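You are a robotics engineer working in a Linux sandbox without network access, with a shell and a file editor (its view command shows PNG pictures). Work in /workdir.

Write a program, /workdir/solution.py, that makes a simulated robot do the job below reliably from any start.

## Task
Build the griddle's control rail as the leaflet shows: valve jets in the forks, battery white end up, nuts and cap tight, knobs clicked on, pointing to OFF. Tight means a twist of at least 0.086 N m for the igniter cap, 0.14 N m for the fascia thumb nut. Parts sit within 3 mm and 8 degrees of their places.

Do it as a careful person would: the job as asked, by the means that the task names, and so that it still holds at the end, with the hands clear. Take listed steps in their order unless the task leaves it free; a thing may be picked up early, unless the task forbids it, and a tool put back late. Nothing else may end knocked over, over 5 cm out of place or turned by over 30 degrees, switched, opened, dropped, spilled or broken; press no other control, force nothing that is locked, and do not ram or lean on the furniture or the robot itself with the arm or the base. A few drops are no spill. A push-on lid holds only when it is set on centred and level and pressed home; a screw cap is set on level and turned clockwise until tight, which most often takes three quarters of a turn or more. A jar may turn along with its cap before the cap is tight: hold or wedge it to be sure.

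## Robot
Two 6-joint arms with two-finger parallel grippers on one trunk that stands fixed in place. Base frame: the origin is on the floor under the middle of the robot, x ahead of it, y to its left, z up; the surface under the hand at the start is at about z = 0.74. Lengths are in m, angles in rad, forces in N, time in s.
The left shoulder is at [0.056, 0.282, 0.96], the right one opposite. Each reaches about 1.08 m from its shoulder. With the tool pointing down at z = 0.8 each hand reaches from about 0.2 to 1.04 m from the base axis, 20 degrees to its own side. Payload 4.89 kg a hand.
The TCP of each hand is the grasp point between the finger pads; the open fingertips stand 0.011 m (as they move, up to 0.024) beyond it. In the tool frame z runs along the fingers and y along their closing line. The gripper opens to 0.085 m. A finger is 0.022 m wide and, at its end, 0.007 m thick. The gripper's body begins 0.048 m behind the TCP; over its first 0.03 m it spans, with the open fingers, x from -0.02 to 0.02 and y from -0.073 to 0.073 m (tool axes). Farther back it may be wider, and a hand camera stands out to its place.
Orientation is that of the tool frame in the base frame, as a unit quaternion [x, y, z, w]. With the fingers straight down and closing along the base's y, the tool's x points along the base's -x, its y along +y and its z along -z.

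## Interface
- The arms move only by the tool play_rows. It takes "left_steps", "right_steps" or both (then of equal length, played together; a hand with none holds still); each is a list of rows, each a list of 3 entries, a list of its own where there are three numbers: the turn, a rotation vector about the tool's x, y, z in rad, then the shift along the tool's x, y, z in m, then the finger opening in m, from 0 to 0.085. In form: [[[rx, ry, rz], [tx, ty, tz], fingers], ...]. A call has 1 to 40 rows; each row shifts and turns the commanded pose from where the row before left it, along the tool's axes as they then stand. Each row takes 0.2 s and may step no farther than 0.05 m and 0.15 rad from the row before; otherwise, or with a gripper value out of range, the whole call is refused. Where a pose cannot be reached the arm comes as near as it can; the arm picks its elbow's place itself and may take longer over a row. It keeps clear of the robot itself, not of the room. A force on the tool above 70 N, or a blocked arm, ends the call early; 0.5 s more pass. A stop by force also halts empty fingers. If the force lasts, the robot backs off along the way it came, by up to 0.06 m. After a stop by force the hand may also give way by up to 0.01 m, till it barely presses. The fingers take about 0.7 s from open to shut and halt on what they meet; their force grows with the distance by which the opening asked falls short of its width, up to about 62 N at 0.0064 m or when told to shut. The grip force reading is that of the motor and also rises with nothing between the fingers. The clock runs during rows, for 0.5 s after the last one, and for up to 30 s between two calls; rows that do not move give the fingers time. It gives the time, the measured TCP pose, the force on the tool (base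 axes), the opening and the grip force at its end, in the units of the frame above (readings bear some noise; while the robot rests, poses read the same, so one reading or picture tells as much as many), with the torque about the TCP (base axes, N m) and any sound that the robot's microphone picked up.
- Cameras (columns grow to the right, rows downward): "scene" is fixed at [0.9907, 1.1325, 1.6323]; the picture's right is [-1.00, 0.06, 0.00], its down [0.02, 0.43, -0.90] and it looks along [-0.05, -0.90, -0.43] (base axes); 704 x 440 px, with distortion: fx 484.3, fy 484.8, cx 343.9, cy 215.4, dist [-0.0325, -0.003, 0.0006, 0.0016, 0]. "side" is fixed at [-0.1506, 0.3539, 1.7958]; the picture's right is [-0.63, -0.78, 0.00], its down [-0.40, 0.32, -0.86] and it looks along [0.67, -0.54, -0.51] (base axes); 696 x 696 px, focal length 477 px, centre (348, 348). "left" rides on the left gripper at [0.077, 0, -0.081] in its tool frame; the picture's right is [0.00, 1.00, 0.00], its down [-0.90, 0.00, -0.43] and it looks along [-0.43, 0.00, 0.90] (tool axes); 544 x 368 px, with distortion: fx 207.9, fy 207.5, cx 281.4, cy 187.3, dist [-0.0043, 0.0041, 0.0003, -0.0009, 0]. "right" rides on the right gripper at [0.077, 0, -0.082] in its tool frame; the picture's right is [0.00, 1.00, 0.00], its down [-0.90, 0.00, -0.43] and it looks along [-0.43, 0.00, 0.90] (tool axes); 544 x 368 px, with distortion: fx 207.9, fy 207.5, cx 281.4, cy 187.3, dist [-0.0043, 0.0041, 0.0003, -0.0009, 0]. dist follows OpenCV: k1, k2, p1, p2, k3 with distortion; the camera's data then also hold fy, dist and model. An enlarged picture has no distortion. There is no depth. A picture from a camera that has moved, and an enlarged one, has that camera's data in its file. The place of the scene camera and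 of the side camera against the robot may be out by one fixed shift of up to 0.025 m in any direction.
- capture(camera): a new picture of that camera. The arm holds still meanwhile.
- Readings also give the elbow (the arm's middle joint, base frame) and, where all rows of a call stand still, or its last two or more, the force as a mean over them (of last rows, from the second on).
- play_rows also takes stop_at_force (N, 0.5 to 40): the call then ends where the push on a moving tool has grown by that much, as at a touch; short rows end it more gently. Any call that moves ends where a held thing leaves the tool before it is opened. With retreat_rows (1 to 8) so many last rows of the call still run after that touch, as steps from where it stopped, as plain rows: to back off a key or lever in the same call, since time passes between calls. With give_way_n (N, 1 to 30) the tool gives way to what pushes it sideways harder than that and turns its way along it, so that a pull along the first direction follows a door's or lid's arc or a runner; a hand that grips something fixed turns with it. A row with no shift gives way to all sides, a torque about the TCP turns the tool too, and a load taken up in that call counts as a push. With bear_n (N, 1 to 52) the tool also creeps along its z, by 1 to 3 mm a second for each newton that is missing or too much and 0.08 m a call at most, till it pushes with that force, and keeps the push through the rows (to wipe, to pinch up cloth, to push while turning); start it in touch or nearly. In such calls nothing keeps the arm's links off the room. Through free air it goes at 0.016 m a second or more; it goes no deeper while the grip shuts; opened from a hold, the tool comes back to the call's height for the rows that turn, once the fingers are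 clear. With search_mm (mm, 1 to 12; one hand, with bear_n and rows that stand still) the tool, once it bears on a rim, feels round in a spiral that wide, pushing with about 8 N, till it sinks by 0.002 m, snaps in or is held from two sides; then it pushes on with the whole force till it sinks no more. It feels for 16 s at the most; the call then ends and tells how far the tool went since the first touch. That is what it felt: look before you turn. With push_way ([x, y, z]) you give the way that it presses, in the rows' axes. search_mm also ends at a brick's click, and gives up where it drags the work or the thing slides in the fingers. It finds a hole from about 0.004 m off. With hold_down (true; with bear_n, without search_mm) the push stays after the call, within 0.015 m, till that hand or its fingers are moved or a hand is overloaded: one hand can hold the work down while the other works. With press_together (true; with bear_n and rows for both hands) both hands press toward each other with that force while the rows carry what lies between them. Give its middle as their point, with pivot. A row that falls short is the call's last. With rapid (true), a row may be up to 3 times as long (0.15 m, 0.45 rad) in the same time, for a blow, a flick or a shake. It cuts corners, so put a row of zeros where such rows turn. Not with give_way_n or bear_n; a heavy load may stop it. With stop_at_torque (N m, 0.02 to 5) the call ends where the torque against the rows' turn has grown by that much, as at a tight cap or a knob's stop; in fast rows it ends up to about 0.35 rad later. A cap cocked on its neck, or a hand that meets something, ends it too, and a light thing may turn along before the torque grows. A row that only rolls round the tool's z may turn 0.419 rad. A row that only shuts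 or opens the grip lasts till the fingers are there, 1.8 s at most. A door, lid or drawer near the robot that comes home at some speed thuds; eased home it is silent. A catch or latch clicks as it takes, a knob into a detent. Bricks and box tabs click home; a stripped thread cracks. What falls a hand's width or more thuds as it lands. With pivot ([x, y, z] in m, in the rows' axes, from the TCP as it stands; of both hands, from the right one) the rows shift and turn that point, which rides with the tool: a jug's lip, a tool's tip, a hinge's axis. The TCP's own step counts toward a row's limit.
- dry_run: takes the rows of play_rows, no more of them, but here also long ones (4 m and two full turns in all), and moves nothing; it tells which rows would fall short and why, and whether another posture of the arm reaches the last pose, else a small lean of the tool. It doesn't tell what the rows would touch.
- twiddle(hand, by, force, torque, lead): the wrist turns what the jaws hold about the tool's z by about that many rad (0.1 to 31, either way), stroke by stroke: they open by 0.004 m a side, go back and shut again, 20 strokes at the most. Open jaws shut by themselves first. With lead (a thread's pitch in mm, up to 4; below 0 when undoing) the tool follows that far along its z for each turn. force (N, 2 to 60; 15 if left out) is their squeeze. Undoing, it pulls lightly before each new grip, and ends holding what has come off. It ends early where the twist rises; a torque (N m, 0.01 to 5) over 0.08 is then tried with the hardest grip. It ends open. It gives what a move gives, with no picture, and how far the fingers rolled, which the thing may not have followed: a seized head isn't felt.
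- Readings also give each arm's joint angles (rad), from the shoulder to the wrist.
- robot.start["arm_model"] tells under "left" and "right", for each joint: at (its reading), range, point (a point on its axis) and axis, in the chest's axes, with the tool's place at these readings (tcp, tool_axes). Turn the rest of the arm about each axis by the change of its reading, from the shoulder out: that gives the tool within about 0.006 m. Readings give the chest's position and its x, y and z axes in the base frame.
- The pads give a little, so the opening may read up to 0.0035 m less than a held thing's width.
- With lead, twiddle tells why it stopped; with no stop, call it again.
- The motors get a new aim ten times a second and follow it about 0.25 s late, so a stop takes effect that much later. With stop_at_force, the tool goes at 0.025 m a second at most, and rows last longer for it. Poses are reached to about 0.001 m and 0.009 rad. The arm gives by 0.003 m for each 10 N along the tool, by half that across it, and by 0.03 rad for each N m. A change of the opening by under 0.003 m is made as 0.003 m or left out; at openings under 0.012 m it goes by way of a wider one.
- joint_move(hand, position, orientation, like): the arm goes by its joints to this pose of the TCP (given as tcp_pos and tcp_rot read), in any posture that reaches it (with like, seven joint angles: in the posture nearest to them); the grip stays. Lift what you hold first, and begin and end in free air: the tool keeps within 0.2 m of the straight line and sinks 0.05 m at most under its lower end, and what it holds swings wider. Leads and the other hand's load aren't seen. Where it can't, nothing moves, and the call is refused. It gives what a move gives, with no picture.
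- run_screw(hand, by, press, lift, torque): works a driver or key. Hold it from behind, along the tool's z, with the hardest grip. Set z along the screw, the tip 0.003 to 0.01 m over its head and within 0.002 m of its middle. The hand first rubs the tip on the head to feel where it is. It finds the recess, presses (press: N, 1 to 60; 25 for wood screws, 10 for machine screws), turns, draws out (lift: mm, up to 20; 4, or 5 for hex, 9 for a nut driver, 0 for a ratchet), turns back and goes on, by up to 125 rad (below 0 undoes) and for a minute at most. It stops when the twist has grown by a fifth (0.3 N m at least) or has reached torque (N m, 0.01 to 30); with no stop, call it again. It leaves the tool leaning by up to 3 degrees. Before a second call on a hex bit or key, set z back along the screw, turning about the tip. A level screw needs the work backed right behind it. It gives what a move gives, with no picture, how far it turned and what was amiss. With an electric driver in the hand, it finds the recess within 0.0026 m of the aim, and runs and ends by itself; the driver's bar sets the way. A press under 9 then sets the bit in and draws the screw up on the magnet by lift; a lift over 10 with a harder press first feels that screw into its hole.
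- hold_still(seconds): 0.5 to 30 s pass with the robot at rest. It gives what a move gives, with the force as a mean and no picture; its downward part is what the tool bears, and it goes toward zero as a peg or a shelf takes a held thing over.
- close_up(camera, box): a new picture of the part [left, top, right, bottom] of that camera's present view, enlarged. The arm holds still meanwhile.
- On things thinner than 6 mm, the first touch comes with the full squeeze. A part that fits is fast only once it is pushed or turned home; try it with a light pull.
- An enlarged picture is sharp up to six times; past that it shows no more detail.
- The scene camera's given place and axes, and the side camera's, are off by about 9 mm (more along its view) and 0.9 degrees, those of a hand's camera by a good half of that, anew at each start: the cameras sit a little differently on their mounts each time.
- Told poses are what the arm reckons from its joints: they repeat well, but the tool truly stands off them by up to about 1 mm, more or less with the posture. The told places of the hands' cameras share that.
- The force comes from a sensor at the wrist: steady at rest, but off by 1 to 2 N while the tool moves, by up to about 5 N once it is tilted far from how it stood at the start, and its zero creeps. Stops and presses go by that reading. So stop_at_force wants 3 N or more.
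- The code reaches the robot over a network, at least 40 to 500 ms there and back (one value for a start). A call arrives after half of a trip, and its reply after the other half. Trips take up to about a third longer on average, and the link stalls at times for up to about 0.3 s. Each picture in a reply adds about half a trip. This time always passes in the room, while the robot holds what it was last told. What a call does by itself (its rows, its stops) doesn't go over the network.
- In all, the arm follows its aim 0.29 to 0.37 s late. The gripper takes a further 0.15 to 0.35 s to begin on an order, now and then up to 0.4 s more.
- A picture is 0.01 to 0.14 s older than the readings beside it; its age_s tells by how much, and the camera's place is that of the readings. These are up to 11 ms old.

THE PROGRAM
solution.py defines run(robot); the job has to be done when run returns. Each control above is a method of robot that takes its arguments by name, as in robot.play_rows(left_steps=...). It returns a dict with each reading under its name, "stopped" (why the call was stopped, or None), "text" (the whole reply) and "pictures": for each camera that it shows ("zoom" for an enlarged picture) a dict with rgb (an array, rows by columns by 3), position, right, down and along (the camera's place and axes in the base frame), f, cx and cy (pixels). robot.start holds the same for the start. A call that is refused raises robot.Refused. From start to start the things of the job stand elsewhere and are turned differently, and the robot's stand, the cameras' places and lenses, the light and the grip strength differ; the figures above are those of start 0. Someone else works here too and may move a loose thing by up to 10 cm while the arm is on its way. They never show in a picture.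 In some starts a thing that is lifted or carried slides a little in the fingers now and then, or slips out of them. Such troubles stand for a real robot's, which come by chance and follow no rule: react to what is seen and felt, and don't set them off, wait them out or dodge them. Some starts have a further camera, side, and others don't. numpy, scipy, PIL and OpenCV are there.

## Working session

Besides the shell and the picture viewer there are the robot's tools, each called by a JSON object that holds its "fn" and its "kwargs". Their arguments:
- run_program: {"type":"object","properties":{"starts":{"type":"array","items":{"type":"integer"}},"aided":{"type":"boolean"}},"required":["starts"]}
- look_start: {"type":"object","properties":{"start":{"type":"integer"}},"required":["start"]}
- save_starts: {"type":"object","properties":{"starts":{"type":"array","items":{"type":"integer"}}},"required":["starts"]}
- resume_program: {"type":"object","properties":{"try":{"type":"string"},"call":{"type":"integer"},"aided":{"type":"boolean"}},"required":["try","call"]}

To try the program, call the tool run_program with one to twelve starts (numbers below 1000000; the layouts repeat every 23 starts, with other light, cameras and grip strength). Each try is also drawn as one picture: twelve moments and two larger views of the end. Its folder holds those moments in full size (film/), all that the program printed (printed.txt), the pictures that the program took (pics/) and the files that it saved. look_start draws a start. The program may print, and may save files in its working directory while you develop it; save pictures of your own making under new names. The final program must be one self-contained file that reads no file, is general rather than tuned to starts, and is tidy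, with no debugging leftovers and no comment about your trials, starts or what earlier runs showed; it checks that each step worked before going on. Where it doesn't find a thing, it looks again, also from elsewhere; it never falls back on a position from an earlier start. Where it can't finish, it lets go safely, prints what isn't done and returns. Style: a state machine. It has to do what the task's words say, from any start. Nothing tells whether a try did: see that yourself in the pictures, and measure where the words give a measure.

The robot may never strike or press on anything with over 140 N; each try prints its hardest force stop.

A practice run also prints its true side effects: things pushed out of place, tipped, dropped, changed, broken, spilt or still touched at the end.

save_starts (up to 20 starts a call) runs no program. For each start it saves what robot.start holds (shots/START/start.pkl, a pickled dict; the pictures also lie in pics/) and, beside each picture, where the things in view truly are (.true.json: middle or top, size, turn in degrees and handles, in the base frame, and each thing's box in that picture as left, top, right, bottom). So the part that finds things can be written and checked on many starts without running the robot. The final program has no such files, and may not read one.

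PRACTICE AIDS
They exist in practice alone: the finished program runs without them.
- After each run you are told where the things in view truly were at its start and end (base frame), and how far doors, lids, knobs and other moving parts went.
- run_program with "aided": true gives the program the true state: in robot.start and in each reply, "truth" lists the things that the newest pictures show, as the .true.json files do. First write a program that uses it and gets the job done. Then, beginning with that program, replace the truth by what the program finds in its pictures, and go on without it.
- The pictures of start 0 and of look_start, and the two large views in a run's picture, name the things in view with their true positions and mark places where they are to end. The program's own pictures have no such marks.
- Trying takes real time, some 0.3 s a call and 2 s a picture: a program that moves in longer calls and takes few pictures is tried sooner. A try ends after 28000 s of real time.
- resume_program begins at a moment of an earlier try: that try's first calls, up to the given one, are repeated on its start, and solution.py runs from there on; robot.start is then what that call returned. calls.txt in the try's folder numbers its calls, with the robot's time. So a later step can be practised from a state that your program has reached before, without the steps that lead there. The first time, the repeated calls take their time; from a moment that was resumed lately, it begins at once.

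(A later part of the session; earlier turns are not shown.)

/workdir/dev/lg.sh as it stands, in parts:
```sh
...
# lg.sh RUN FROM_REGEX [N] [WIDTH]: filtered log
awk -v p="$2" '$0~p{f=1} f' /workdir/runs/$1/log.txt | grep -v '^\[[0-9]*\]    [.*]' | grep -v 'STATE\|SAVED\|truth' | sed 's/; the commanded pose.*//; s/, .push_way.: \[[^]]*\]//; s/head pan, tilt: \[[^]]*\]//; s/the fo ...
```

{"fn": "run_program", "kwargs": {"starts": [99,101,108,110,113,100,103,104,105,106,111,114], "aided": true}}

```text
start 99: the program ran to its end; ended at 1122 s after 437 calls; force stops 0; side effects: none; picture: runs/033_start99/film.png
truly, at the start (base frame, m): gas valve middle [0.722, 0.266, 0.783], turned -127.0 degrees; gas valve middle [0.929, 0.216, 0.783], turned -61.0 degrees; gas valve middle [0.765, 0.17, 0.783], turned -119.0 degrees; gas valve middle [0.674, 0.154, 0.783], turned 110.0 degrees; igniter barrel middle [0.654, 0.039, 0.778], turned 44.0 degrees; igniter battery middle [0.876, -0.074, 0.777], turned -5.0 degrees; control fascia middle [0.925, -0.115, 0.757], turned -90.0 degrees; burner knob middle [0.812, -0.558, 0.753], turned 122.0 degrees; burner knob middle [0.633, -0.407, 0.759], turned -35.0 degrees; burner knob middle [0.9, -0.456, 0.765], turned 0.0 degrees; burner knob middle [0.743, -0.377, 0.765], turned -67.0 degrees; igniter cap middle [0.607, -0.06, 0.754], turned 173.0 degrees; fascia thumb nut middle [0.634, -0.111, 0.749], turned -64.0 degrees; fascia thumb nut middle [0.677, -0.29, 0.759], turned 16.0 degrees; gas rail middle [0.795, -0.102, 0.798], turned -90.0 degrees; griddle board middle [0.81, -0.115, 0.753], turned -90.0 degrees
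truly, at the end (base frame, m): gas valve middle [0.811, -0.035, 0.823], turned -90.0 degrees; gas valve middle [0.81, -0.195, 0.823], turned -90.0 degrees; gas valve middle [0.811, 0.03, 0.823], turned -90.0 degrees; gas valve middle [0.811, -0.26, 0.823], turned -90.0 degrees; igniter barrel middle [0.796, -0.115, 0.818], turned -2.0 degrees; igniter battery middle [0.796, -0.114, 0.829], turned -2.0 degrees; control fascia middle [0.796, -0.116, 0.824], turned -90.0 degrees; burner knob middle [0.796, -0.035, 0.846], turned -91.0 degrees; burner knob middle [0.796, -0.26, 0.846], turned -90.0 degrees; burner knob middle [0.796, -0.195, 0.846], turned -90.0 degrees; burner knob middle [0.796, 0.03, 0.846], turned -90.0 degrees; igniter cap middle [0.796, -0.115, 0.848], turned 131.0 degrees; fascia thumb nut middle [0.796, -0.31, 0.837], turned -95.0 degrees; fascia thumb nut middle [0.796, 0.08, 0.837], turned 22.0 degrees
The control rail is built.

start 101: the program ran to its end; ended at 1555 s after 582 calls; force stops 0; side effects: none; picture: runs/033_start101/film.png
truly, at the start (base frame, m): gas valve middle [0.843, 0.263, 0.783], turned 150.0 degrees; gas valve middle [0.987, 0.218, 0.783], turned -131.0 degrees; gas valve middle [0.718, 0.269, 0.783], turned 102.0 degrees; gas valve middle [0.723, 0.098, 0.783], turned -133.0 degrees; igniter barrel middle [0.743, -0.001, 0.778], turned -13.0 degrees; igniter battery middle [0.671, -0.12, 0.765], turned 103.0 degrees; control fascia middle [0.975, -0.115, 0.757], turned -90.0 degrees; burner knob middle [0.775, -0.548, 0.759], turned 160.0 degrees; burner knob middle [0.678, -0.372, 0.758], turned -134.0 degrees; burner knob middle [0.829, -0.384, 0.765], turned -10.0 degrees;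 burner knob middle [0.917, -0.518, 0.765], turned 162.0 degrees; igniter cap middle [0.73, -0.119, 0.766], turned 31.0 degrees; fascia thumb nut middle [0.679, -0.289, 0.747], turned 61.0 degrees; fascia thumb nut middle [0.74, -0.3, 0.759], turned -90.0 degrees; gas rail middle [0.845, -0.102, 0.798], turned -90.0 degrees; griddle board middle [0.86, -0.115, 0.753], turned -90.0 degrees
truly, at the end (base frame, m): gas valve middle [0.86, 0.03, 0.823], turned -91.0 degrees; gas valve middle [0.857, -0.195, 0.823], turned -91.0 degrees; gas valve middle [0.859, -0.035, 0.823], turned -91.0 degrees; gas valve middle [0.855, -0.26, 0.823], turned -91.0 degrees; igniter barrel middle [0.842, -0.115, 0.818], turned -93.0 degrees; igniter battery middle [0.843, -0.115, 0.829], turned 98.0 degrees; control fascia middle [0.843, -0.115, 0.824], turned -91.0 degrees; burner knob middle [0.841, -0.26, 0.846], turned -92.0 degrees; burner knob middle [0.845, 0.03, 0.846], turned -91.0 degrees; burner knob middle [0.842, -0.195, 0.846], turned -91.0 degrees; burner knob middle [0.844, -0.035, 0.846], turned -90.0 degrees; igniter cap middle [0.842, -0.115, 0.848], turned 0.0 degrees; fascia thumb nut middle [0.84, -0.31, 0.837], turned 43.0 degrees; fascia thumb nut middle [0.845, 0.08, 0.837], turned -59.0 degrees
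truly, parts that move: white spares box lid flap turns from 90 (shut) to 0 (open) degrees: 0 at the start, 0 to 0 on the way, 0 at the end
draw_back: the valve does not go into its place
examine: the valve is not seen in its place
The control rail is built.

start 108: the program ran to its end; ended at 1514 s after 534 calls; force stops 0; side effects: none; picture: runs/033_start108/film.png
truly, at the start (base frame, m): gas valve middle [0.808, 0.333, 0.783], turned -78.0 degrees; gas valve middle [0.671, 0.258, 0.763], turned 20.0 degrees; gas valve middle [0.706, 0.158, 0.783], turned -56.0 degrees; gas valve middle [0.934, 0.241, 0.783], turned 121.0 degrees; igniter barrel middle [0.669, 0.078, 0.778], turned -94.0 degrees; igniter battery middle [0.627, -0.003, 0.765], turned -26.0 degrees; control fascia middle [0.923, -0.187, 0.757], turned -98.0 degrees; burner knob middle [0.72, -0.312, 0.765], turned 76.0 degrees; burner knob middle [0.654, -0.415, 0.765], turned 63.0 degrees; burner knob middle [0.782, -0.348, 0.765], turned 1.0 degrees; burner knob middle [0.81, -0.42, 0.765], turned -90.0 degrees; igniter cap middle [0.588, -0.126, 0.754], turned 73.0 degrees; fascia thumb nut middle [0.698, -0.104, 0.759], turned -113.0 degrees; fascia thumb nut middle [0.69, -0.25, 0.759], turned -90.0 degrees; gas rail middle [0.795, -0.052, 0.798], turned -90.0 degrees
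truly, at the end (base frame, m): gas valve middle [0.81, 0.081, 0.823], turned -90.0 degrees; gas valve middle [0.81, -0.144, 0.823], turned -89.0 degrees; gas valve middle [0.81, -0.209, 0.823], turned -89.0 degrees; gas valve middle [0.81, 0.016, 0.823], turned -90.0 degrees; igniter barrel middle [0.795, -0.065, 0.818], turned -92.0 degrees; igniter battery middle [0.795, -0.065, 0.829], turned -43.0 degrees; control fascia middle [0.796, -0.065, 0.824], turned -90.0 degrees; burner knob middle [0.795, -0.144, 0.846], turned -91.0 degrees; burner knob middle [0.796, 0.081, 0.846], turned -91.0 degrees; burner knob middle [0.795, -0.209, 0.846], turned -91.0 degrees; burner knob middle [0.795, 0.016, 0.846], turned -91.0 degrees; igniter cap middle [0.795, -0.065, 0.848], turned 135.0 degrees; fascia thumb nut middle [0.795, 0.13, 0.837], turned -123.0 degrees; fascia thumb nut middle [0.795, -0.26, 0.837], turned -108.0 degrees
haul: the fascia is not where it was
The control rail is built.

start 110: the program ran to its end; ended at 1562 s after 571 calls; force stops 0; side effects: none; picture: runs/033_start110/film.png
truly, at the start (base frame, m): gas valve middle [0.824, 0.194, 0.783], turned 15.0 degrees; gas valve middle [0.925, 0.306, 0.783], turned 32.0 degrees; gas valve middle [0.722, 0.209, 0.783], turned -111.0 degrees; gas valve middle [0.965, 0.236, 0.783], turned -97.0 degrees; igniter barrel middle [0.876, 0.203, 0.778], turned 132.0 degrees; igniter battery middle [0.667, -0.044, 0.765], turned 89.0 degrees; control fascia middle [0.975, -0.115, 0.757], turned -90.0 degrees; burner knob middle [0.79, -0.548, 0.759], turned -44.0 degrees; burner knob middle [0.883, -0.529, 0.765], turned -103.0 degrees; burner knob middle [0.869, -0.375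, 0.765], turned -22.0 degrees; burner knob middle [0.935, -0.416, 0.765], turned 119.0 degrees; igniter cap middle [0.742, -0.112, 0.766], turned -52.0 degrees; fascia thumb nut middle [0.682, -0.205, 0.747], turned -106.0 degrees; fascia thumb nut middle [0.705, -0.304, 0.759], turned 28.0 degrees
truly, at the end (base frame, m): gas valve middle [0.86, -0.035, 0.823], turned -91.0 degrees; gas valve middle [0.86, -0.195, 0.823], turned -90.0 degrees; gas valve middle [0.86, -0.26, 0.823], turned -90.0 degrees; gas valve middle [0.86, 0.03, 0.823], turned -90.0 degrees; igniter barrel middle [0.845, -0.115, 0.818], turned 88.0 degrees; igniter battery middle [0.846, -0.115, 0.829], turned 92.0 degrees; control fascia middle [0.846, -0.115, 0.824], turned -90.0 degrees; burner knob middle [0.846, 0.03, 0.846], turned -90.0 degrees; burner knob middle [0.846, -0.035, 0.846], turned -91.0 degrees; burner knob middle [0.846, -0.195, 0.846], turned -91.0 degrees; burner knob middle [0.846, -0.26, 0.846], turned -90.0 degrees; igniter cap middle [0.845, -0.115, 0.848], turned -90.0 degrees; fascia thumb nut middle [0.845, 0.08, 0.837], turned -106.0 degrees; fascia thumb nut middle [0.845, -0.31, 0.837], turned 8.0 degrees
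pick: the fascia is not where it was
The control rail is built.

start 113: the program ran to its end; ended at 1476 s after 546 calls; force stops 0; side effects: none; picture: runs/033_start113/film.png
truly, at the start (base frame, m): gas valve middle [0.956, 0.23, 0.783], turned -28.0 degrees; gas valve middle [0.874, 0.153, 0.783], turned 69.0 degrees; gas valve middle [0.751, 0.103, 0.783], turned 121.0 degrees; gas valve middle [0.733, 0.294, 0.783], turned 5.0 degrees; igniter barrel middle [0.838, 0.241, 0.778], turned -32.0 degrees; igniter battery middle [0.67, -0.154, 0.747], turned 90.0 degrees; control fascia middle [0.975, -0.115, 0.757], turned -90.0 degrees; burner knob middle [0.717, -0.439, 0.765], turned 87.0 degrees; burner knob middle [0.656, -0.339, 0.753], turned 61.0 degrees; burner knob middle [0.907, -0.42, 0.765], turned -176.0 degrees; burner knob middle [0.839, -0.518, 0.765], turned -98.0 degrees; igniter cap middle [0.704, -0.074, 0.766], turned -76.0 degrees; fascia thumb nut middle [0.755, -0.218, 0.759], turned 20.0 degrees; fascia thumb nut middle [0.74, -0.3, 0.759], turned -90.0 degrees; gas rail middle [0.845, -0.102, 0.798], turned -90.0 degrees; griddle board middle [0.86, -0.115, 0.753], turned -90.0 degrees
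truly, at the end (base frame, m): gas valve middle [0.86, -0.26, 0.823], turned -90.0 degrees; gas valve middle [0.861, 0.03, 0.823], turned -90.0 degrees; gas valve middle [0.861, -0.035, 0.823], turned -90.0 degrees; gas valve middle [0.86, -0.195, 0.823], turned -90.0 degrees; igniter barrel middle [0.845, -0.115, 0.818], turned -92.0 degrees; igniter battery middle [0.845, -0.115, 0.829], turned -6.0 degrees; control fascia middle [0.846, -0.116, 0.824], turned -90.0 degrees; burner knob middle [0.846, -0.261, 0.846], turned -91.0 degrees; burner knob middle [0.846, -0.035, 0.846], turned -90.0 degrees; burner knob middle [0.846, 0.03, 0.846], turned -90.0 degrees; burner knob middle [0.846, -0.195, 0.846], turned -90.0 degrees; igniter cap middle [0.845, -0.115, 0.848], turned -107.0 degrees; fascia thumb nut middle [0.845, -0.31, 0.837], turned -13.0 degrees; fascia thumb nut middle [0.846, 0.08, 0.837], turned -48.0 degrees
look_round: the rail was not seen clearly
The control rail is built.

start 100: the program ran to its end; ended at 1272 s after 500 calls; force stops 0; side effects: none; picture: runs/033_start100/film.png
truly, at the start (base frame, m): gas valve middle [0.687, 0.22, 0.783], turned 64.0 degrees; gas valve middle [0.686, 0.152, 0.783], turned 178.0 degrees; gas valve middle [0.901, 0.172, 0.783], turned 99.0 degrees; gas valve middle [0.751, 0.234, 0.783], turned 8.0 degrees; igniter barrel middle [0.693, 0.097, 0.778], turned -3.0 degrees; igniter battery middle [0.87, -0.096, 0.777], turned 68.0 degrees; control fascia middle [0.925, -0.165, 0.757], turned -90.0 degrees; burner knob middle [0.839, -0.58, 0.765], turned 43.0 degrees; burner knob middle [0.705, -0.582, 0.765], turned 11.0 degrees; burner knob middle [0.766, -0.43,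 0.765], turned -174.0 degrees; burner knob middle [0.934, -0.448, 0.765], turned -56.0 degrees; igniter cap middle [0.59, -0.308, 0.754], turned -155.0 degrees; fascia thumb nut middle [0.608, -0.234, 0.747], turned 20.0 degrees; fascia thumb nut middle [0.712, -0.344, 0.759], turned 130.0 degrees; gas rail middle [0.795, -0.152, 0.798], turned -90.0 degrees; griddle board middle [0.81, -0.165, 0.753], turned -90.0 degrees
truly, at the end (base frame, m): gas valve middle [0.81, -0.246, 0.823], turned -90.0 degrees; gas valve middle [0.81, -0.311, 0.823], turned -91.0 degrees; gas valve middle [0.81, -0.021, 0.823], turned -90.0 degrees; gas valve middle [0.81, -0.085, 0.823], turned -90.0 degrees; igniter barrel middle [0.795, -0.166, 0.818], turned -92.0 degrees; igniter battery middle [0.795, -0.165, 0.829], turned 70.0 degrees; control fascia middle [0.794, -0.166, 0.824], turned -90.0 degrees; burner knob middle [0.796, -0.021, 0.846], turned -90.0 degrees; burner knob middle [0.795, -0.246, 0.846], turned -90.0 degrees; burner knob middle [0.795, -0.311, 0.846], turned -91.0 degrees; burner knob middle [0.795, -0.086, 0.846], turned -89.0 degrees; igniter cap middle [0.795, -0.166, 0.848], turned 75.0 degrees; fascia thumb nut middle [0.795, 0.029, 0.837], turned 1.0 degrees; fascia thumb nut middle [0.794, -0.361, 0.837], turned 117.0 degrees
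pick: the fingers did not close well on the knob
The control rail is built.

start 103: the program ran to its end; ended at 1349 s after 488 calls; force stops 0; side effects: none; picture: runs/033_start103/film.png
truly, at the start (base frame, m): gas valve middle [0.699, 0.133, 0.783], turned 98.0 degrees; gas valve middle [0.77, 0.239, 0.783], turned 126.0 degrees; gas valve middle [0.882, 0.306, 0.783], turned 107.0 degrees; gas valve middle [0.784, 0.322, 0.783], turned 103.0 degrees; igniter barrel middle [0.691, 0.329, 0.778], turned 4.0 degrees; igniter battery middle [0.62, 0.005, 0.747], turned 88.0 degrees; control fascia middle [0.947, -0.022, 0.757], turned 95.0 degrees; burner knob middle [0.677, -0.493, 0.761], turned -62.0 degrees; burner knob middle [0.634, -0.405, 0.759], turned 87.0 degrees; burner knob middle [0.789, -0.363, 0.765], turned -143.0 degrees; burner knob middle [0.891, -0.341, 0.765], turned -132.0 degrees; igniter cap middle [0.609, -0.076, 0.754], turned 83.0 degrees; fascia thumb nut middle [0.649, -0.123, 0.759], turned 2.0 degrees; fascia thumb nut middle [0.68, -0.268, 0.759], turned 35.0 degrees; gas rail middle [0.795, -0.052, 0.798], turned -90.0 degrees
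truly, at the end (base frame, m): gas valve middle [0.811, -0.21, 0.823], turned -90.0 degrees; gas valve middle [0.81, 0.015, 0.823], turned -89.0 degrees; gas valve middle [0.81, 0.081, 0.823], turned -89.0 degrees; gas valve middle [0.81, -0.145, 0.823], turned -90.0 degrees; igniter barrel middle [0.795, -0.065, 0.818], turned -2.0 degrees; igniter battery middle [0.795, -0.065, 0.829], turned -90.0 degrees; control fascia middle [0.795, -0.064, 0.824], turned -90.0 degrees; burner knob middle [0.796, -0.21, 0.846], turned -91.0 degrees; burner knob middle [0.796, -0.145, 0.846], turned -89.0 degrees; burner knob middle [0.796, 0.08, 0.846], turned -90.0 degrees; burner knob middle [0.796, 0.015, 0.846], turned -89.0 degrees; igniter cap middle [0.795, -0.065, 0.848], turned 42.0 degrees; fascia thumb nut middle [0.795, 0.13, 0.837], turned -2.0 degrees; fascia thumb nut middle [0.795, -0.26, 0.837], turned 21.0 degrees
pick: the battery is not where it was
The control rail is built.

start 104: the program ran to its end; ended at 2217 s after 881 calls; force stops 0; side effects: none; picture: runs/033_start104/film.png
truly, at the start (base frame, m): gas valve middle [0.666, 0.307, 0.783], turned 180.0 degrees; gas valve middle [0.668, 0.372, 0.783], turned -176.0 degrees; gas valve middle [0.833, 0.437, 0.783], turned 26.0 degrees; gas valve middle [0.642, 0.236, 0.783], turned 82.0 degrees; igniter barrel middle [0.686, 0.154, 0.778], turned -16.0 degrees; igniter battery middle [0.618, -0.111, 0.747], turned -87.0 degrees; control fascia middle [0.925, 0.035, 0.757], turned -90.0 degrees; burner knob middle [0.608, -0.247, 0.753], turned -38.0 degrees; burner knob middle [0.7, -0.406, 0.753], turned -122.0 degrees; burner knob middle [0.87, -0.253, 0.765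], turned 71.0 degrees; burner knob middle [0.817, -0.368, 0.765], turned 25.0 degrees; igniter cap middle [0.593, 0.003, 0.754], turned -162.0 degrees; fascia thumb nut middle [0.634, 0.069, 0.749], turned 5.0 degrees; fascia thumb nut middle [0.69, -0.15, 0.759], turned -90.0 degrees
truly, at the end (base frame, m): gas valve middle [0.808, 0.181, 0.823], turned -90.0 degrees; gas valve middle [0.809, 0.117, 0.823], turned -89.0 degrees; gas valve middle [0.81, -0.044, 0.823], turned -90.0 degrees; gas valve middle [0.811, -0.109, 0.823], turned -90.0 degrees; igniter barrel middle [0.794, 0.036, 0.818], turned -2.0 degrees; igniter battery middle [0.794, 0.036, 0.829], turned 69.0 degrees; control fascia middle [0.795, 0.037, 0.824], turned -90.0 degrees; burner knob middle [0.794, 0.181, 0.846], turned -90.0 degrees; burner knob middle [0.794, 0.116, 0.846], turned -90.0 degrees; burner knob middle [0.796, -0.109, 0.846], turned -90.0 degrees; burner knob middle [0.795, -0.044, 0.846], turned -89.0 degrees; igniter cap middle [0.794, 0.036, 0.848], turned -178.0 degrees; fascia thumb nut middle [0.796, -0.159, 0.837], turned 113.0 degrees; fascia thumb nut middle [0.793, 0.231, 0.837], turned -73.0 degrees
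draw_back: the fascia does not go into its place
examine: the fascia is not seen in its place
draw_back: the fascia does not go into its place
examine: the fascia is not seen in its place
draw_back: the fascia slipped from the fingers
recover: the fascia slipped from the fingers
line_up: the knob slipped from the fingers
line_up: the knob slipped from the fingers
The control rail is built.

start 105: the program ran to its end; ended at 1252 s after 479 calls; force stops 0; side effects: none; picture: runs/033_start105/film.png
truly, at the start (base frame, m): gas valve middle [0.705, 0.201, 0.783], turned -169.0 degrees; gas valve middle [0.938, 0.37, 0.783], turned 85.0 degrees; gas valve middle [0.864, 0.3, 0.783], turned -139.0 degrees; gas valve middle [1.0, 0.318, 0.783], turned -23.0 degrees; igniter barrel middle [0.702, 0.29, 0.778], turned -2.0 degrees; igniter battery middle [0.678, -0.038, 0.765], turned 60.0 degrees; control fascia middle [0.992, 0.031, 0.757], turned 93.0 degrees; burner knob middle [0.8, -0.431, 0.765], turned -51.0 degrees; burner knob middle [0.703, -0.34, 0.765], turned 13.0 degrees; burner knob middle [0.932, -0.356, 0.765], turned -141.0 degrees; burner knob middle [0.961, -0.29, 0.765], turned 112.0 degrees; igniter cap middle [0.676, 0.036, 0.754], turned -132.0 degrees; fascia thumb nut middle [0.746, -0.157, 0.759], turned 81.0 degrees; fascia thumb nut middle [0.74, -0.2, 0.759], turned -90.0 degrees
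truly, at the end (base frame, m): gas valve middle [0.86, -0.16, 0.823], turned -89.0 degrees; gas valve middle [0.86, 0.065, 0.823], turned -90.0 degrees; gas valve middle [0.86, 0.13, 0.823], turned -90.0 degrees; gas valve middle [0.86, -0.095, 0.823], turned -90.0 degrees; igniter barrel middle [0.845, -0.015, 0.818], turned -2.0 degrees; igniter battery middle [0.844, -0.015, 0.829], turned 46.0 degrees; control fascia middle [0.845, -0.014, 0.824], turned -90.0 degrees; burner knob middle [0.845, -0.095, 0.846], turned -91.0 degrees; burner knob middle [0.845, -0.16, 0.846], turned -88.0 degrees; burner knob middle [0.845, 0.13, 0.846], turned -91.0 degrees; burner knob middle [0.845, 0.065, 0.846], turned -91.0 degrees; igniter cap middle [0.845, -0.015, 0.848], turned -154.0 degrees; fascia thumb nut middle [0.845, 0.18, 0.837], turned 94.0 degrees; fascia thumb nut middle [0.845, -0.21, 0.837], turned -110.0 degrees
The control rail is built.

start 106: the program ran to its end; ended at 1326 s after 525 calls; force stops 0; side effects: none; picture: runs/033_start106/film.png
truly, at the start (base frame, m): gas valve middle [0.927, 0.351, 0.783], turned -158.0 degrees; gas valve middle [0.81, 0.441, 0.783], turned 138.0 degrees; gas valve middle [0.862, 0.36, 0.783], turned 115.0 degrees; gas valve middle [0.691, 0.252, 0.783], turned -37.0 degrees; igniter barrel middle [0.655, 0.416, 0.778], turned 35.0 degrees; igniter battery middle [0.612, 0.005, 0.765], turned -6.0 degrees; control fascia middle [0.929, 0.013, 0.757], turned 84.0 degrees; burner knob middle [0.749, -0.42, 0.755], turned -158.0 degrees; burner knob middle [0.665, -0.254, 0.765], turned -20.0 degrees; burner knob middle [0.896, -0.357, 0.765], turned 98.0 degrees; burner knob middle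 [0.941, -0.244, 0.765], turned 46.0 degrees; igniter cap middle [0.626, -0.038, 0.754], turned -90.0 degrees; fascia thumb nut middle [0.637, 0.024, 0.751], turned -90.0 degrees; fascia thumb nut middle [0.69, -0.15, 0.759], turned -90.0 degrees; gas rail middle [0.795, 0.048, 0.798], turned -90.0 degrees; griddle board middle [0.81, 0.035, 0.753], turned -90.0 degrees
truly, at the end (base frame, m): gas valve middle [0.81, 0.181, 0.823], turned -90.0 degrees; gas valve middle [0.81, -0.044, 0.823], turned -90.0 degrees; gas valve middle [0.81, 0.116, 0.823], turned -90.0 degrees; gas valve middle [0.811, -0.109, 0.823], turned -88.0 degrees; igniter barrel middle [0.795, 0.035, 0.818], turned -2.0 degrees; igniter battery middle [0.796, 0.036, 0.829], turned -6.0 degrees; control fascia middle [0.796, 0.036, 0.824], turned -90.0 degrees; burner knob middle [0.795, 0.116, 0.846], turned -90.0 degrees; burner knob middle [0.795, 0.181, 0.846], turned -90.0 degrees; burner knob middle [0.796, -0.044, 0.846], turned -89.0 degrees; burner knob middle [0.796, -0.11, 0.846], turned -90.0 degrees; igniter cap middle [0.795, 0.035, 0.848], turned 1.0 degrees; fascia thumb nut middle [0.795, -0.16, 0.837], turned -69.0 degrees; fascia thumb nut middle [0.795, 0.23, 0.837], turned -84.0 degrees
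pick: the fingers met something on the way to the nut
The control rail is built.

start 111: the program ran to its end; ended at 1377 s after 496 calls; force stops 0; side effects: none; picture: runs/033_start111/film.png
truly, at the start (base frame, m): gas valve middle [0.852, 0.228, 0.783], turned -83.0 degrees; gas valve middle [0.774, 0.173, 0.783], turned 35.0 degrees; gas valve middle [0.738, 0.001, 0.783], turned 164.0 degrees; gas valve middle [0.972, 0.226, 0.783], turned -66.0 degrees; igniter barrel middle [0.74, 0.094, 0.778], turned 166.0 degrees; igniter battery middle [0.687, -0.227, 0.765], turned 156.0 degrees; control fascia middle [1.011, -0.244, 0.752], turned -91.0 degrees; burner knob middle [0.886, -0.614, 0.753], turned 16.0 degrees; burner knob middle [0.756, -0.449, 0.765], turned 159.0 degrees; burner knob middle [0.958, -0.548, 0.765], turned 33.0 degrees; burner knob middle [0.82, -0.484, 0.765], turned -122.0 degrees; igniter cap middle [0.739, -0.284, 0.766], turned 91.0 degrees; fascia thumb nut middle [0.671, -0.155, 0.747], turned 162.0 degrees; fascia thumb nut middle [0.74, -0.35, 0.759], turned -90.0 degrees; gas rail middle [0.845, -0.152, 0.798], turned -90.0 degrees
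truly, at the end (base frame, m): gas valve middle [0.86, -0.246, 0.823], turned -90.0 degrees; gas valve middle [0.859, -0.02, 0.823], turned -89.0 degrees; gas valve middle [0.86, -0.311, 0.823], turned -90.0 degrees; gas valve middle [0.859, -0.085, 0.823], turned -90.0 degrees; igniter barrel middle [0.845, -0.165, 0.818], turned 88.0 degrees; igniter battery middle [0.845, -0.165, 0.829], turned 163.0 degrees; control fascia middle [0.844, -0.166, 0.824], turned -90.0 degrees; burner knob middle [0.845, -0.311, 0.846], turned -90.0 degrees; burner knob middle [0.845, -0.246, 0.846], turned -89.0 degrees; burner knob middle [0.845, -0.02, 0.846], turned -91.0 degrees; burner knob middle [0.845, -0.085, 0.846], turned -90.0 degrees; igniter cap middle [0.845, -0.165, 0.848], turned 72.0 degrees; fascia thumb nut middle [0.845, -0.36, 0.837], turned 133.0 degrees; fascia thumb nut middle [0.845, 0.03, 0.837], turned 6.0 degrees
pick: the valve slipped from the fingers
The control rail is built.

start 114: the program ran to its end; ended at 1578 s after 632 calls; force stops 0; side effects: none; picture: runs/033_start114/film.png
truly, at the start (base frame, m): gas valve middle [0.922, 0.302, 0.783], turned 144.0 degrees; gas valve middle [0.7, 0.36, 0.783], turned 5.0 degrees; gas valve middle [0.944, 0.401, 0.783], turned 73.0 degrees; gas valve middle [0.801, 0.27, 0.783], turned 156.0 degrees; igniter barrel middle [0.733, 0.198, 0.778], turned -69.0 degrees; igniter battery middle [0.705, -0.1, 0.777], turned -156.0 degrees; control fascia middle [0.975, -0.015, 0.757], turned -90.0 degrees; burner knob middle [0.749, -0.448, 0.759], turned -6.0 degrees; burner knob middle [0.881, -0.445, 0.76], turned 115.0 degrees; burner knob middle [0.941, -0.312,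 0.765], turned -143.0 degrees; burner knob middle [0.937, -0.405, 0.765], turned 176.0 degrees; igniter cap middle [0.637, -0.021, 0.754], turned 35.0 degrees; fascia thumb nut middle [0.687, 0.04, 0.751], turned 90.0 degrees; fascia thumb nut middle [0.762, -0.216, 0.759], turned 100.0 degrees
truly, at the end (base frame, m): gas valve middle [0.861, 0.13, 0.823], turned -90.0 degrees; gas valve middle [0.86, -0.16, 0.823], turned -91.0 degrees; gas valve middle [0.86, -0.095, 0.823], turned -90.0 degrees; gas valve middle [0.86, 0.065, 0.823], turned -91.0 degrees; igniter barrel middle [0.845, -0.015, 0.818], turned -92.0 degrees; igniter battery middle [0.845, -0.015, 0.829], turned -153.0 degrees; control fascia middle [0.845, -0.014, 0.824], turned -90.0 degrees; burner knob middle [0.846, 0.13, 0.846], turned -91.0 degrees; burner knob middle [0.846, 0.065, 0.846], turned -91.0 degrees; burner knob middle [0.846, -0.095, 0.846], turned -90.0 degrees; burner knob middle [0.846, -0.16, 0.846], turned -90.0 degrees; igniter cap middle [0.845, -0.015, 0.848], turned -78.0 degrees; fascia thumb nut middle [0.846, 0.18, 0.837], turned 50.0 degrees; fascia thumb nut middle [0.845, -0.21, 0.837], turned 76.0 degrees
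set_down: the knob slipped from the fingers
set_down: the knob slipped from the fingers
The control rail is built.
```

```bash
cd /workdir; grep -n "SETBACK" runs/033_start101/log.txt runs/033_start104/log.txt | cut -c1-150; awk '/MOVE valve/{buf=""} {buf=buf"\n"$0} /SETBACK the valve does not go/{print buf; exit}' runs/033_start101/log.txt | grep -v '^\[[0-9]*\]    [.*]' | grep -v STATE | sed 's/array//g; s/the force on the tool changed by as much as was asked/touch/' | tr -s ' ' | cut -c1-260
```

```text
runs/033_start101/log.txt:319:[198] SETBACK the valve does not go into its place
runs/033_start101/log.txt:373:[222] SETBACK the valve is not seen in its place
runs/033_start104/log.txt:545:[318] SETBACK the fascia does not go into its place
runs/033_start104/log.txt:594:[343] SETBACK the fascia is not seen in its place
runs/033_start104/log.txt:731:[415] SETBACK the fascia does not go into its place
runs/033_start104/log.txt:779:[439] SETBACK the fascia is not seen in its place
runs/033_start104/log.txt:913:[509] SETBACK the fascia slipped from the fingers
runs/033_start104/log.txt:918:[512] SETBACK the fascia slipped from the fingers
runs/033_start104/log.txt:1344:[751] SETBACK the knob slipped from the fingers
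runs/033_start104/log.txt:1388:[778] SETBACK the knob slipped from the fingers

[151] MOVE valve [724.2 97.8 783.9] yaw -42.7 tilt 0.0 s 0.75 ('right', True, 0.004) [ 0.8458 -0.2598 0.7929]
[154] refound valve [723.5 98.7 783.8] yaw -42.7 tilt 0.0 s 0.79 [-0.6597 0.8514 -0.1129]
[156] > 12 r {'stop_at_force': 5} [713.3 108.7 790.7] F [ 1.8 -0.6 0.4] M [0.06 0.26 0.02] w 0.0323 
[158] shut 0.0218 0.0221
[159] > 7 r {'stop_at_force': 11} [713.3 108.6 821.4] F [-0.1 0.1 -1.6] M [ 0. -0.01 0.01] w 0.0221 
[161] hold 0.74 0.8 0.74 [0.25 0.07 0.15 0.4 0.73 1.31] [0.64 0.74 1.04]
[161] track 0.82 [ 0. -0. -0. -0.32 0.04 -0.44]
[161] counterpart [ 0. -0. -0. -0. 0. -0.]
[165] > 10 r {'stop_at_force': 4} [ 846. -260.5 842.3] F [-0.6 0.4 -0.3] M [-0.07 0.11 0.01] w 0.0221 stopped in row 5 (right hand): touch
[165] touch (10.77, ([-0.09, 0.11]), ([ 0.1 , -0.05, -0.01]))
[166] > 6 r {'bear_n': 10} [ 845.8 -260.5 834. ] F [-5. -0.8 8.2] M [-0.18 0.14 0.02] w 0.0221 
[167] hold 0.74 0.75 0.74 [-0.01 0.02 0.18 -0. 0.1 -0.11] [-0.04 0.1 -0.07]
[167] height (2.55, ([-0.26, 0.24]), ([ 0.1 , -0.02, -0.2 ]))
[168] > 3 r {'bear_n': 10, 'search_mm': 4} [ 843.8 -260.4 833.9] F [-14.6 -6. 10. ] M [-0.21 0.45 0.01] w 0.0221 the right tool went since the first touch: [-0.002, 0.0001, -0.0003]
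[169] > 6 r {'bear_n': 10} [ 844.9 -260.2 833.6] F [-12.5 -5. 9.3] M [-0.18 0.37 0.02] w 0.0221 
[170] hold 0.77 0.78 0.77 [-0.05 0.03 0.18 0.02 0.03 -0. ] [0.01 0.03 0. ]
[170] height (2.14, ([-0.25, 0.46]), ([-0.07, -1.37, -0.03]))
[171] > 6 r {'bear_n': 2} [ 845.8 -260. 833.6] F [-6.9 -5. 0.1] M [-0.26 0.21 -0.01] w 0.0221 
[172] > 11 r {'stop_at_force': 8} [ 848.1 -258.5 864.5] F [ 0. -0.6 -0.6] M [0.09 0.01 0.01] w 0.0221 
[174] hold 0.78 0.82 0.78 [ 0.01 0.04 0.18 0.19 -0.03 -0.15] [ 0.08 -0.03 -0.03]
[174] track 0.81 [-0. -0. 0.01 1.53 0.29 -0.44]
[174] counterpart [-0. -0. 0. 0. -0. -0.]
[178] > 10 r {'stop_at_force': 4} [ 847.2 -260.5 833.9] F [0.5 0.6 0.8] M [-0.04 0.12 0. ] w 0.0221 stopped in row 10 (right hand): touch
[178] touch (2.49, ([-0.59, 0.09]), ([ 0.26, 0.16, -0.33]))
[179] > 6 r {'bear_n': 10} [ 847.2 -260.5 833.9] F [-3.4 1.7 10.1] M [-0.04 0.12 0.02] w 0.0221 
[180] hold 0.76 0.78 0.76 [-0.1 -0. 0.06 0.29 0.1 -0.37] [ 0.08 0.1 -0.13]
[180] height (2.62, ([-0.6 , 0.31]), ([ 0.48, 0.04, -0.28]))
[181] > 3 r {'bear_n': 10, 'search_mm': 4} [ 845.1 -259.6 833.7] F [ 9.6 -14.3 5.9] M [-0.27 -0.39 -0.03] w 0.0221 the right tool went since the first touch: [-0.0021, 0.0008, -0.0001]
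[182] > 6 r {'bear_n': 10} [ 844.8 -259.5 833.7] F [ 8.9 -14.7 9.2] M [-0.25 -0.32 -0.02] w 0.0221 
[183] hold 0.77 0.77 0.77 [-0.11 -0. 0.03 0.07 -0.04 -0.12] [ 0.01 -0.04 -0.05]
[183] height (2.45, ([-1.44, -0.62]), ([-2.26, -2.27, -0.54]))
[184] > 6 r {'bear_n': 2} [ 843. -258.1 833.8] F [ 5.4 -11.6 0.6] M [-0.37 -0.2 0.01] w 0.0221 
[185] > 11 r {'stop_at_force': 8} [ 841.2 -253. 864.2] F [ 0.5 1.2 -0.9] M [-0.15 0.07 -0.01] w 0.0221 
[187] hold 0.8 0.84 0.8 [-0.02 0.06 0.1 0.27 0. -0.2 ] [ 0.12 -0. -0.04]
[187] track 0.74 [ 0. 0. -0. -3.65 0.87 -0.63]
[187] counterpart [ 0. 0. -0. -0.06 -0. -0. ]
[191] > 10 r {'stop_at_force': 4} [ 844.2 -259.6 843.5] F [-0.7 0.6 -0.1] M [0.01 0.03 0.02] w 0.0221 stopped in row 4 (right hand): touch
[191] touch (12.49, ([ 0.04, -0.03]), ([ 0.03, -0.02, 0.17]))
[192] > 6 r {'bear_n': 10} [ 843.4 -258.8 833.8] F [-5.4 1.5 6.1] M [-0.04 0.19 0. ] w 0.0221 
[193] hold 0.76 0.77 0.76 [-0.1 0.01 0.11 -0.3 -0.01 0.22] [-0.13 -0. 0.04]
[193] height (2.76, ([-0.71, 0.82]), ([0.13, 0.11, 0.06]))
[194] > 3 r {'bear_n': 10, 'search_mm': 4} [ 839.8 -259.8 833.5] F [1. 5.7 6.6] M [ 0.32 -0.03 0.02] w 0.0221 the right tool went since the first touch: [-0.0035, -0.0009, -0.0003]
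[195] > 6 r {'bear_n': 10} [ 839.7 -260. 833.4] F [0.9 5.9 8.6] M [ 0.39 -0.01 0.01] w 0.0221 
[196] hold 0.76 0.76 0.76 [-0.12 -0. -0. -0.22 0.05 0.15] [-0.1 0.05 0.02]
[196] height (2.33, ([-2.89, -0.81]), ([-0.54, -1.96, -0.5 ]))
[197] > 6 r {'bear_n': 2} [ 839.5 -260. 833.5] F [3.1 6.5 1.2] M [ 0.32 -0.06 0.02] w 0.0221 
[198] > 11 r {'stop_at_force': 8} [ 839.2 -261.6 863. ] F [ 0.4 0. -1.4] M [0. 0.06 0.02] w 0.0221 
[198] SETBACK the valve does not go into its place
```

```bash
cd /workdir; awk '/MOVE fascia/{buf=""} {buf=buf"\n"$0} /SETBACK the fascia does not go/{print buf; exit}' runs/033_start104/log.txt | grep -v '^\[[0-9]*\]    [.*]' | grep -v STATE | sed 's/array//g; s/the force on the tool changed by as much as was asked/touch/' | tr -s ' ' | cut -c1-260; grep "\] after\|DONE" runs/033_start104/log.txt | head -14;  grep "\] truth" runs/033_start104/log.txt | sed -n 6p | cut -c1-700
```

```text
[266] MOVE fascia [903. 34. 758.2] yaw -0.1 tilt 0.0 s 0.82 ('left', True, 0.004) [0.7956 0.0356 0.8188]
[273] track 0.66 [ 0. -0. 0.17 -0.81 0.01 0.31]
[276] refound fascia [903.6 32.9 759.4] yaw 0.0 tilt 0.0 s 0.84 [ 0.6353 -1.1036 1.1236]
[278] > 13 l {'stop_at_force': 5} [903.2 36.2 777.4] F [ 0.1 -0.3 -0.2] M [0.04 0.03 0.02] w 0.0689 
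[280] shut 0.058 0.058
[281] > 7 l {'stop_at_force': 11} [903.3 37.1 806.7] F [-0.1 -0.2 -3.2] M [0.04 0.01 0.04] w 0.058 
[283] hold 0.83 0.83 0.83 [-0.13 -0.29 -0. -1.36 0.62 -0.18] [-1.33 0.62 -0.22]
[283] track 0.7 [-0. 0. 0. 0.47 -0.18 0.76]
[287] > 22 l {'stop_at_force': 4} [794.3 40.4 856.3] F [ 0.3 -3.2 -3.3] M [0.03 0.11 0.07] w 0.058 stopped in row 15 (left hand): touch
[287] touch (14.51, ([-0.36, -0.16]), ([-0.28, -0.04, -0.01]))
[288] > 6 l {'bear_n': 10} [794.6 40.3 844. ] F [-2.4 -3. 9. ] M [0.03 0.2 0.09] w 0.058 
[289] hold 0.78 0.79 0.78 [-0.04 0.14 -0.02 -0.03 0.05 0.1 ] [-0.03 0.05 0.09]
[289] height (2.14, ([ 0.06, -0.36]), ([-0.3 , -0.24, 0.04]))
[290] > 3 l {'bear_n': 10, 'search_mm': 4} [793. 38.4 843.9] F [ 0.1 -0.6 -2.6] M [0.1 0.01 0.1 ] w 0.058 the left tool went since the first touch: [-0.0016, -0.0017, 0.0] | stopped in row 3 (left hand): it sank and bears again, or is held from two sides
[291] > 6 l {'bear_n': 10} [793.1 38.4 843.9] F [-2.5 0.8 7.5] M [0.06 0.14 0.05] w 0.058 
[292] hold 0.77 0.77 0.77 [-0.04 -0.02 -0.13 -0.07 0.02 -0.04] [-0.07 0.02 -0.04]
[292] height (2.09, ([-1.27, -2.29]), ([-0.24, -0.67, 0.05]))
[293] > 6 l {'bear_n': 2} [793.2 38.4 843.9] F [ 0.3 0. -1. ] M [-0.04 0.07 0.02] w 0.058 
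[294] > 19 l {'stop_at_force': 8} [792.2 38. 897.1] F [ 0.1 0. -3.9] M [-0.04 0.03 0.03] w 0.058 
[296] hold 0.85 0.85 0.85 [-0.04 0.01 0.01 -0.02 0.04 0.01] [-0.02 0.04 0.01]
[296] track 0.7 [-0. 0. 0. -0.11 -0.22 0.57]
[300] > 22 l {'stop_at_force': 4} [794.1 40.3 859.2] F [ 0.5 -2. -3.8] M [0.14 0.05 0.06] w 0.058 stopped in row 15 (left hand): touch
[300] touch (17.56, ([-0.42, -0.16]), ([-0.15, -0.01, -0.18]))
[301] > 6 l {'bear_n': 10} [794.3 40.4 843.9] F [-3.2 -2.7 11.3] M [-0.1 0.2 0.18] w 0.058 
[302] hold 0.79 0.79 0.79 [-0.02 0.12 -0.01 0.05 -0.01 -0.02] [ 0.05 -0.01 -0.02]
[302] height (2.29, ([-0.2, -0.1]), ([-0.27, -0.1 , -0.16]))
[303] > 3 l {'bear_n': 10, 'search_mm': 4} [795.2 38.4 843.5] F [-1.8 0.1 -0.5] M [-0.06 0.06 0.07] w 0.058 the left tool went since the first touch: [0.0009, -0.002, -0.0003] | stopped in row 3 (left hand): it sank and bears again, or is held from two sides
[304] > 6 l {'bear_n': 10} [795.2 38.4 843.5] F [-2.5 0.5 8.6] M [0.01 0.17 0.09] w 0.058 
[304] height (1.86, ([ 0.57, -1.97]), ([ 0.05, 0.2 , -0.35]))
[305] > 6 l {'bear_n': 2} [795.2 38.4 843.5] F [-0.3 0.2 -0.5] M [-0.02 0.01 0.06] w 0.058 
[308] truth [('control fascia', [0.795, 0.035, 0.824], -90.0, 0, [0.819, 0.83]), ('fascia thumb nut', [0.634, 0.069, 0.749], 6.0, 23, [0.737, 0.76]), ('fascia thumb nut', [0.69, -0.15, 0.759], -90.0, 0, [0.752, 0.766]), ('gas rail', [0.794, 0.048, 0.798], -90.
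[308] after 0.89 [-0.11 -0.16 0.02 0.72 -0.47 2.42]
[312] track 0.6 [ 0. -0. -0.13 0.16 -0.38 1.85]
[312] after 0.85 [ 0.01 -0.09 0.16 0.36 -0.22 2.51]
[315] > 13 l {'stop_at_force': 5} [795.5 38.7 844.5] F [ 0.4 0.4 -0.8] M [-0.08 0.07 0.04] w 0.0664 
[317] shut 0.058 0.058
[318] > 19 l {'stop_at_force': 8} [795.7 38.1 897.9] F [ 0.2 0.3 -3.4] M [-0.05 0.04 0.03] w 0.058 
[318] SETBACK the fascia does not go into its place
[113] after 0.81 [ 0.02 -0.09  1.9  -0.11  0.52  1.68]
[113] DONE barrel
[160] after 0.83 [ 0.11 -0.06 -0.16 -0.44  0.59  0.37]
[160] DONE valve
[209] after 0.75 [ 0.26 -0.04  0.81 -1.13  0.39  0.91]
[209] DONE valve
[227] after 0.77 [-0.19  0.17  0.19  0.8  -0.19  0.87]
[227] DONE valve
[250] after 0.78 [ 0.14 -0.01  0.12  0.65  0.   -0.53]
[250] DONE valve
[308] after 0.89 [-0.11 -0.16  0.02  0.72 -0.47  2.42]
[312] after 0.85 [ 0.01 -0.09  0.16  0.36 -0.22  2.51]
[343] after 0.37 [ 0.52 -0.08 -0.04 -0.95 -0.03 18.03]
[384] after 0.9 [-0.06 -0.18  0.31 -0.76  0.97  2.23]
[250] truth [('gas valve', [0.809, 0.181, 0.823], -90.0, 0, [0.792, 0.854]), ('gas valve', [0.809, 0.116, 0.823], -89.0, 0, [0.792, 0.854]), ('gas valve', [0.81, -0.045, 0.823], -90.0, 0, [0.792, 0.854]), ('gas valve', [0.81, -0.11, 0.823], -90.0, 0, [0.792, 0.854]), ('gas rail', [0.794, 0.048, 0.798], -90.0, 0, [0.752, 0.844])]
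```

```bash
cd /workdir; python3 - <<'E'
import re,glob,numpy as np,collections
H=collections.defaultdict(list); A=collections.defaultdict(list)
for f in sorted(glob.glob('runs/02[4-8]_start*/log.txt')+glob.glob('runs/033*/log.txt')):
    kind=None
    for l in open(f):
        m=re.search(r'\] MOVE (\w+)',l)
        if m: kind=m.group(1)
        m=re.search(r'\] height \(([-\d.]+)',l)
        if m: H[kind].append(float(m.group(1)))
        if '] after ' in l:
            n=[float(x) for x in re.findall(r'-?\d+\.\d*',l.split('after')[1])]
            A[kind].append(n)
for k in H:
    h=np.sort(H[k]); print(k,len(h),'low',h[:4],'pcts',np.percentile(h,[10,50,90]).round(1),'high',h[-22:])
for k in A:
    a=np.array(A[k]); print(k,len(a),'score',np.sort(a[:,0])[:6],'z',np.sort(a[:,6])[[0,1,2,len(a)//2,-6,-5,-4,-3,-2,-1]],'lat',np.sort(np.hypot(a[:,4],a[:,5]))[-4:].round(1),'tilt',np.sort(np.hypot(a[:,1],a[:,2]))[-3:].round(1),'yaw',np.sort(np.abs(a[:,3]))[-4:])
E
grep -h "gauge" runs/033_start10[14]/log.txt runs/033_start113/log.txt | cut -c1-200; python3 - <<'E'
import re,glob,numpy as np
d=[]
for f in sorted(glob.glob('/workdir/runs/02[4-8]_start*/log.txt')+glob.glob('/workdir/runs/033*/log.txt')):
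    g=[float(re.search(r'\[ ?\S+ +\S+ +(\S+) *\]',l.split('gauge')[1]).group(1)) for l in open(f) if '] gauge' in l]
    if len(g)>=2: d.append(1000*(np.array(g[-2:])-0.752))
d=np.array(d); print(len(d),d.mean(0),d.std(0),np.abs(d).max(0),np.sort(np.abs(d[:,0]-d[:,1]))[-6:])
E
```

```text
barrel 55 low [-0.26 -0.14 -0.04 -0.01] pcts [0.1 0.8 7.9] high [ 1.    1.07  1.12  1.13  1.13  1.25  1.28  1.34  1.42  1.43  1.46  1.51
  1.58  1.75  1.86  2.61 11.35 11.58 11.76 11.84 12.26 13.77]
valve 255 low [-0.93 -0.92 -0.91 -0.83] pcts [-0.2  0.7  9.9] high [10.24 10.32 10.44 10.73 10.82 10.84 10.85 10.92 10.92 10.95 11.04 11.05
 11.15 11.39 11.47 11.51 11.66 11.94 12.12 12.25 16.65 17.45]
fascia 74 low [0.03 0.23 0.27 0.3 ] pcts [ 0.4  1.3 15.9] high [ 2.14  2.29  8.85  8.98  9.03  9.08  9.28  9.42  9.51  9.6   9.68 10.
 10.12 15.81 15.92 16.23 16.31 16.91 17.42 18.84 20.08 24.76]
nut 130 low [4.88 5.   5.05 5.27] pcts [ 5.9  6.7 17.6] high [16.77 16.89 17.1  17.2  17.37 17.4  17.44 17.55 17.56 17.7  17.77 18.
 18.02 18.03 18.17 18.18 18.24 18.34 18.5  18.69 18.7  19.26]
battery 43 low [6.42 6.47 6.5  6.52] pcts [6.5 7.1 7.4] high [7.08 7.08 7.08 7.09 7.09 7.19 7.2  7.2  7.21 7.24 7.24 7.27 7.3  7.31
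 7.33 7.39 7.4  7.4  7.56 7.62 7.65 7.77]
cap 44 low [2.12 2.66 2.73 2.74] pcts [2.9 3.6 4.4] high [3.57 3.58 3.58 3.6  3.61 3.62 3.77 3.84 3.86 3.88 3.89 3.97 4.06 4.07
 4.2  4.31 4.33 4.36 4.68 4.7  4.76 9.41]
knob 281 low [0.25 0.32 0.33 0.36] pcts [ 0.8  2.  25.4] high [25.76 25.77 25.79 25.86 25.88 25.92 25.95 25.95 26.   26.05 26.06 26.13
 26.17 26.18 26.2  26.21 26.32 26.44 26.49 26.76 26.83 27.08]
barrel 49 score [0.7  0.79 0.79 0.8  0.8  0.8 ] z [0.02 0.18 0.19 0.98 1.54 1.57 1.58 1.68 1.72 2.01] lat [0.8 0.8 0.8 1. ] tilt [0.2 0.3 0.3] yaw [2.42 2.97 2.98 4.77]
valve 192 score [0.34 0.72 0.73 0.73 0.73 0.73] z [-0.88 -0.53 -0.31  0.36  1.25  1.36  1.38  1.42  1.58  1.69] lat [0.8 0.9 0.9 1.2] tilt [0.5 0.5 0.5] yaw [0.95 0.96 1.04 1.29]
fascia 59 score [0.37 0.37 0.71 0.74 0.74 0.76] z [-0.28 -0.04  0.    1.3   2.61  2.61  2.62  2.67 17.95 18.03] lat [1.4 1.4 1.5 1.5] tilt [0.3 0.5 0.6] yaw [0.29 0.31 0.35 0.42]
nut 88 score [0.72 0.76 0.77 0.78 0.79 0.79] z [-0.78 -0.73 -0.71 -0.32  0.11  0.14  0.14  0.15  0.17  0.31] lat [1.2 1.2 1.3 1.4] tilt [0.2 0.2 0.2] yaw [0.12 0.13 0.13 0.18]
battery 43 score [0.71 0.72 0.72 0.72 0.74 0.75] z [-0.07  0.03  0.08  0.48  0.69  0.7   0.77  0.78  0.78  0.83] lat [0.9 1.  1.  1.2] tilt [0.2 0.2 0.2] yaw [0.1  0.1  0.1  0.14]
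cap 43 score [0.8  0.82 0.82 0.82 0.83 0.83] z [-0.79 -0.78 -0.72 -0.11  0.48  0.53  0.54  0.56  0.84  1.19] lat [0.7 0.7 0.7 0.7] tilt [0.3 0.3 0.3] yaw [0.36 0.41 0.47 0.49]
knob 175 score [0.71 0.71 0.71 0.71 0.72 0.72] z [-0.22 -0.19 -0.18  0.44  1.22  1.25  1.28  1.28  1.48  1.5 ] lat [1.  1.1 1.2 1.2] tilt [0.4 0.4 0.4] yaw [5.38 7.23 8.19 8.7 ]
[26] gauge right [ 0.8459 -0.1148  0.7523] [ 0.8462 -0.1169  0.7523] [0.8  0.75 0.74 0.75 0.75 0.72 0.81] [ 0.004  -0.0055 -0.0059]
[41] gauge left [ 0.8456 -0.115   0.7536] [ 0.8454 -0.1115  0.7536] [0.74 0.7  0.67 0.66 0.63 0.64 0.72] [ 0.0001 -0.0042 -0.0076]
[26] gauge right [0.7957 0.0353 0.7515] [0.7958 0.0322 0.7515] [0.79 0.7  0.71 0.7  0.7  0.67 0.76] [ 0.002  -0.0049  0.0035]
[41] gauge left [0.7955 0.0349 0.7541] [0.7961 0.0363 0.7541] [0.77 0.76 0.71 0.7  0.7  0.66 0.73] [-0.0028  0.0002 -0.0006]
[26] gauge right [ 0.8463 -0.1145  0.7483] [ 0.8467 -0.1033  0.7483] [0.46 0.38 0.79 0.6  0.49 0.69 0.46] [0.001  0.0029 0.0164]
[54] gauge right [ 0.8459 -0.1153  0.7516] [ 0.846  -0.1166  0.7516] [0.77 0.77 0.78 0.78 0.77 0.71 0.77] [0.0005 0.0056 0.0131]
[69] gauge left [ 0.8453 -0.1157  0.7531] [ 0.8461 -0.1118  0.7531] [0.82 0.75 0.75 0.73 0.79 0.69 0.78] [0.0002 0.0035 0.    ]
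48 [0.01041667 1.09583333] [0.53316648 0.55638653] [1.2 2.3] [2.1 2.2 2.4 2.5 2.6 3. ]
```

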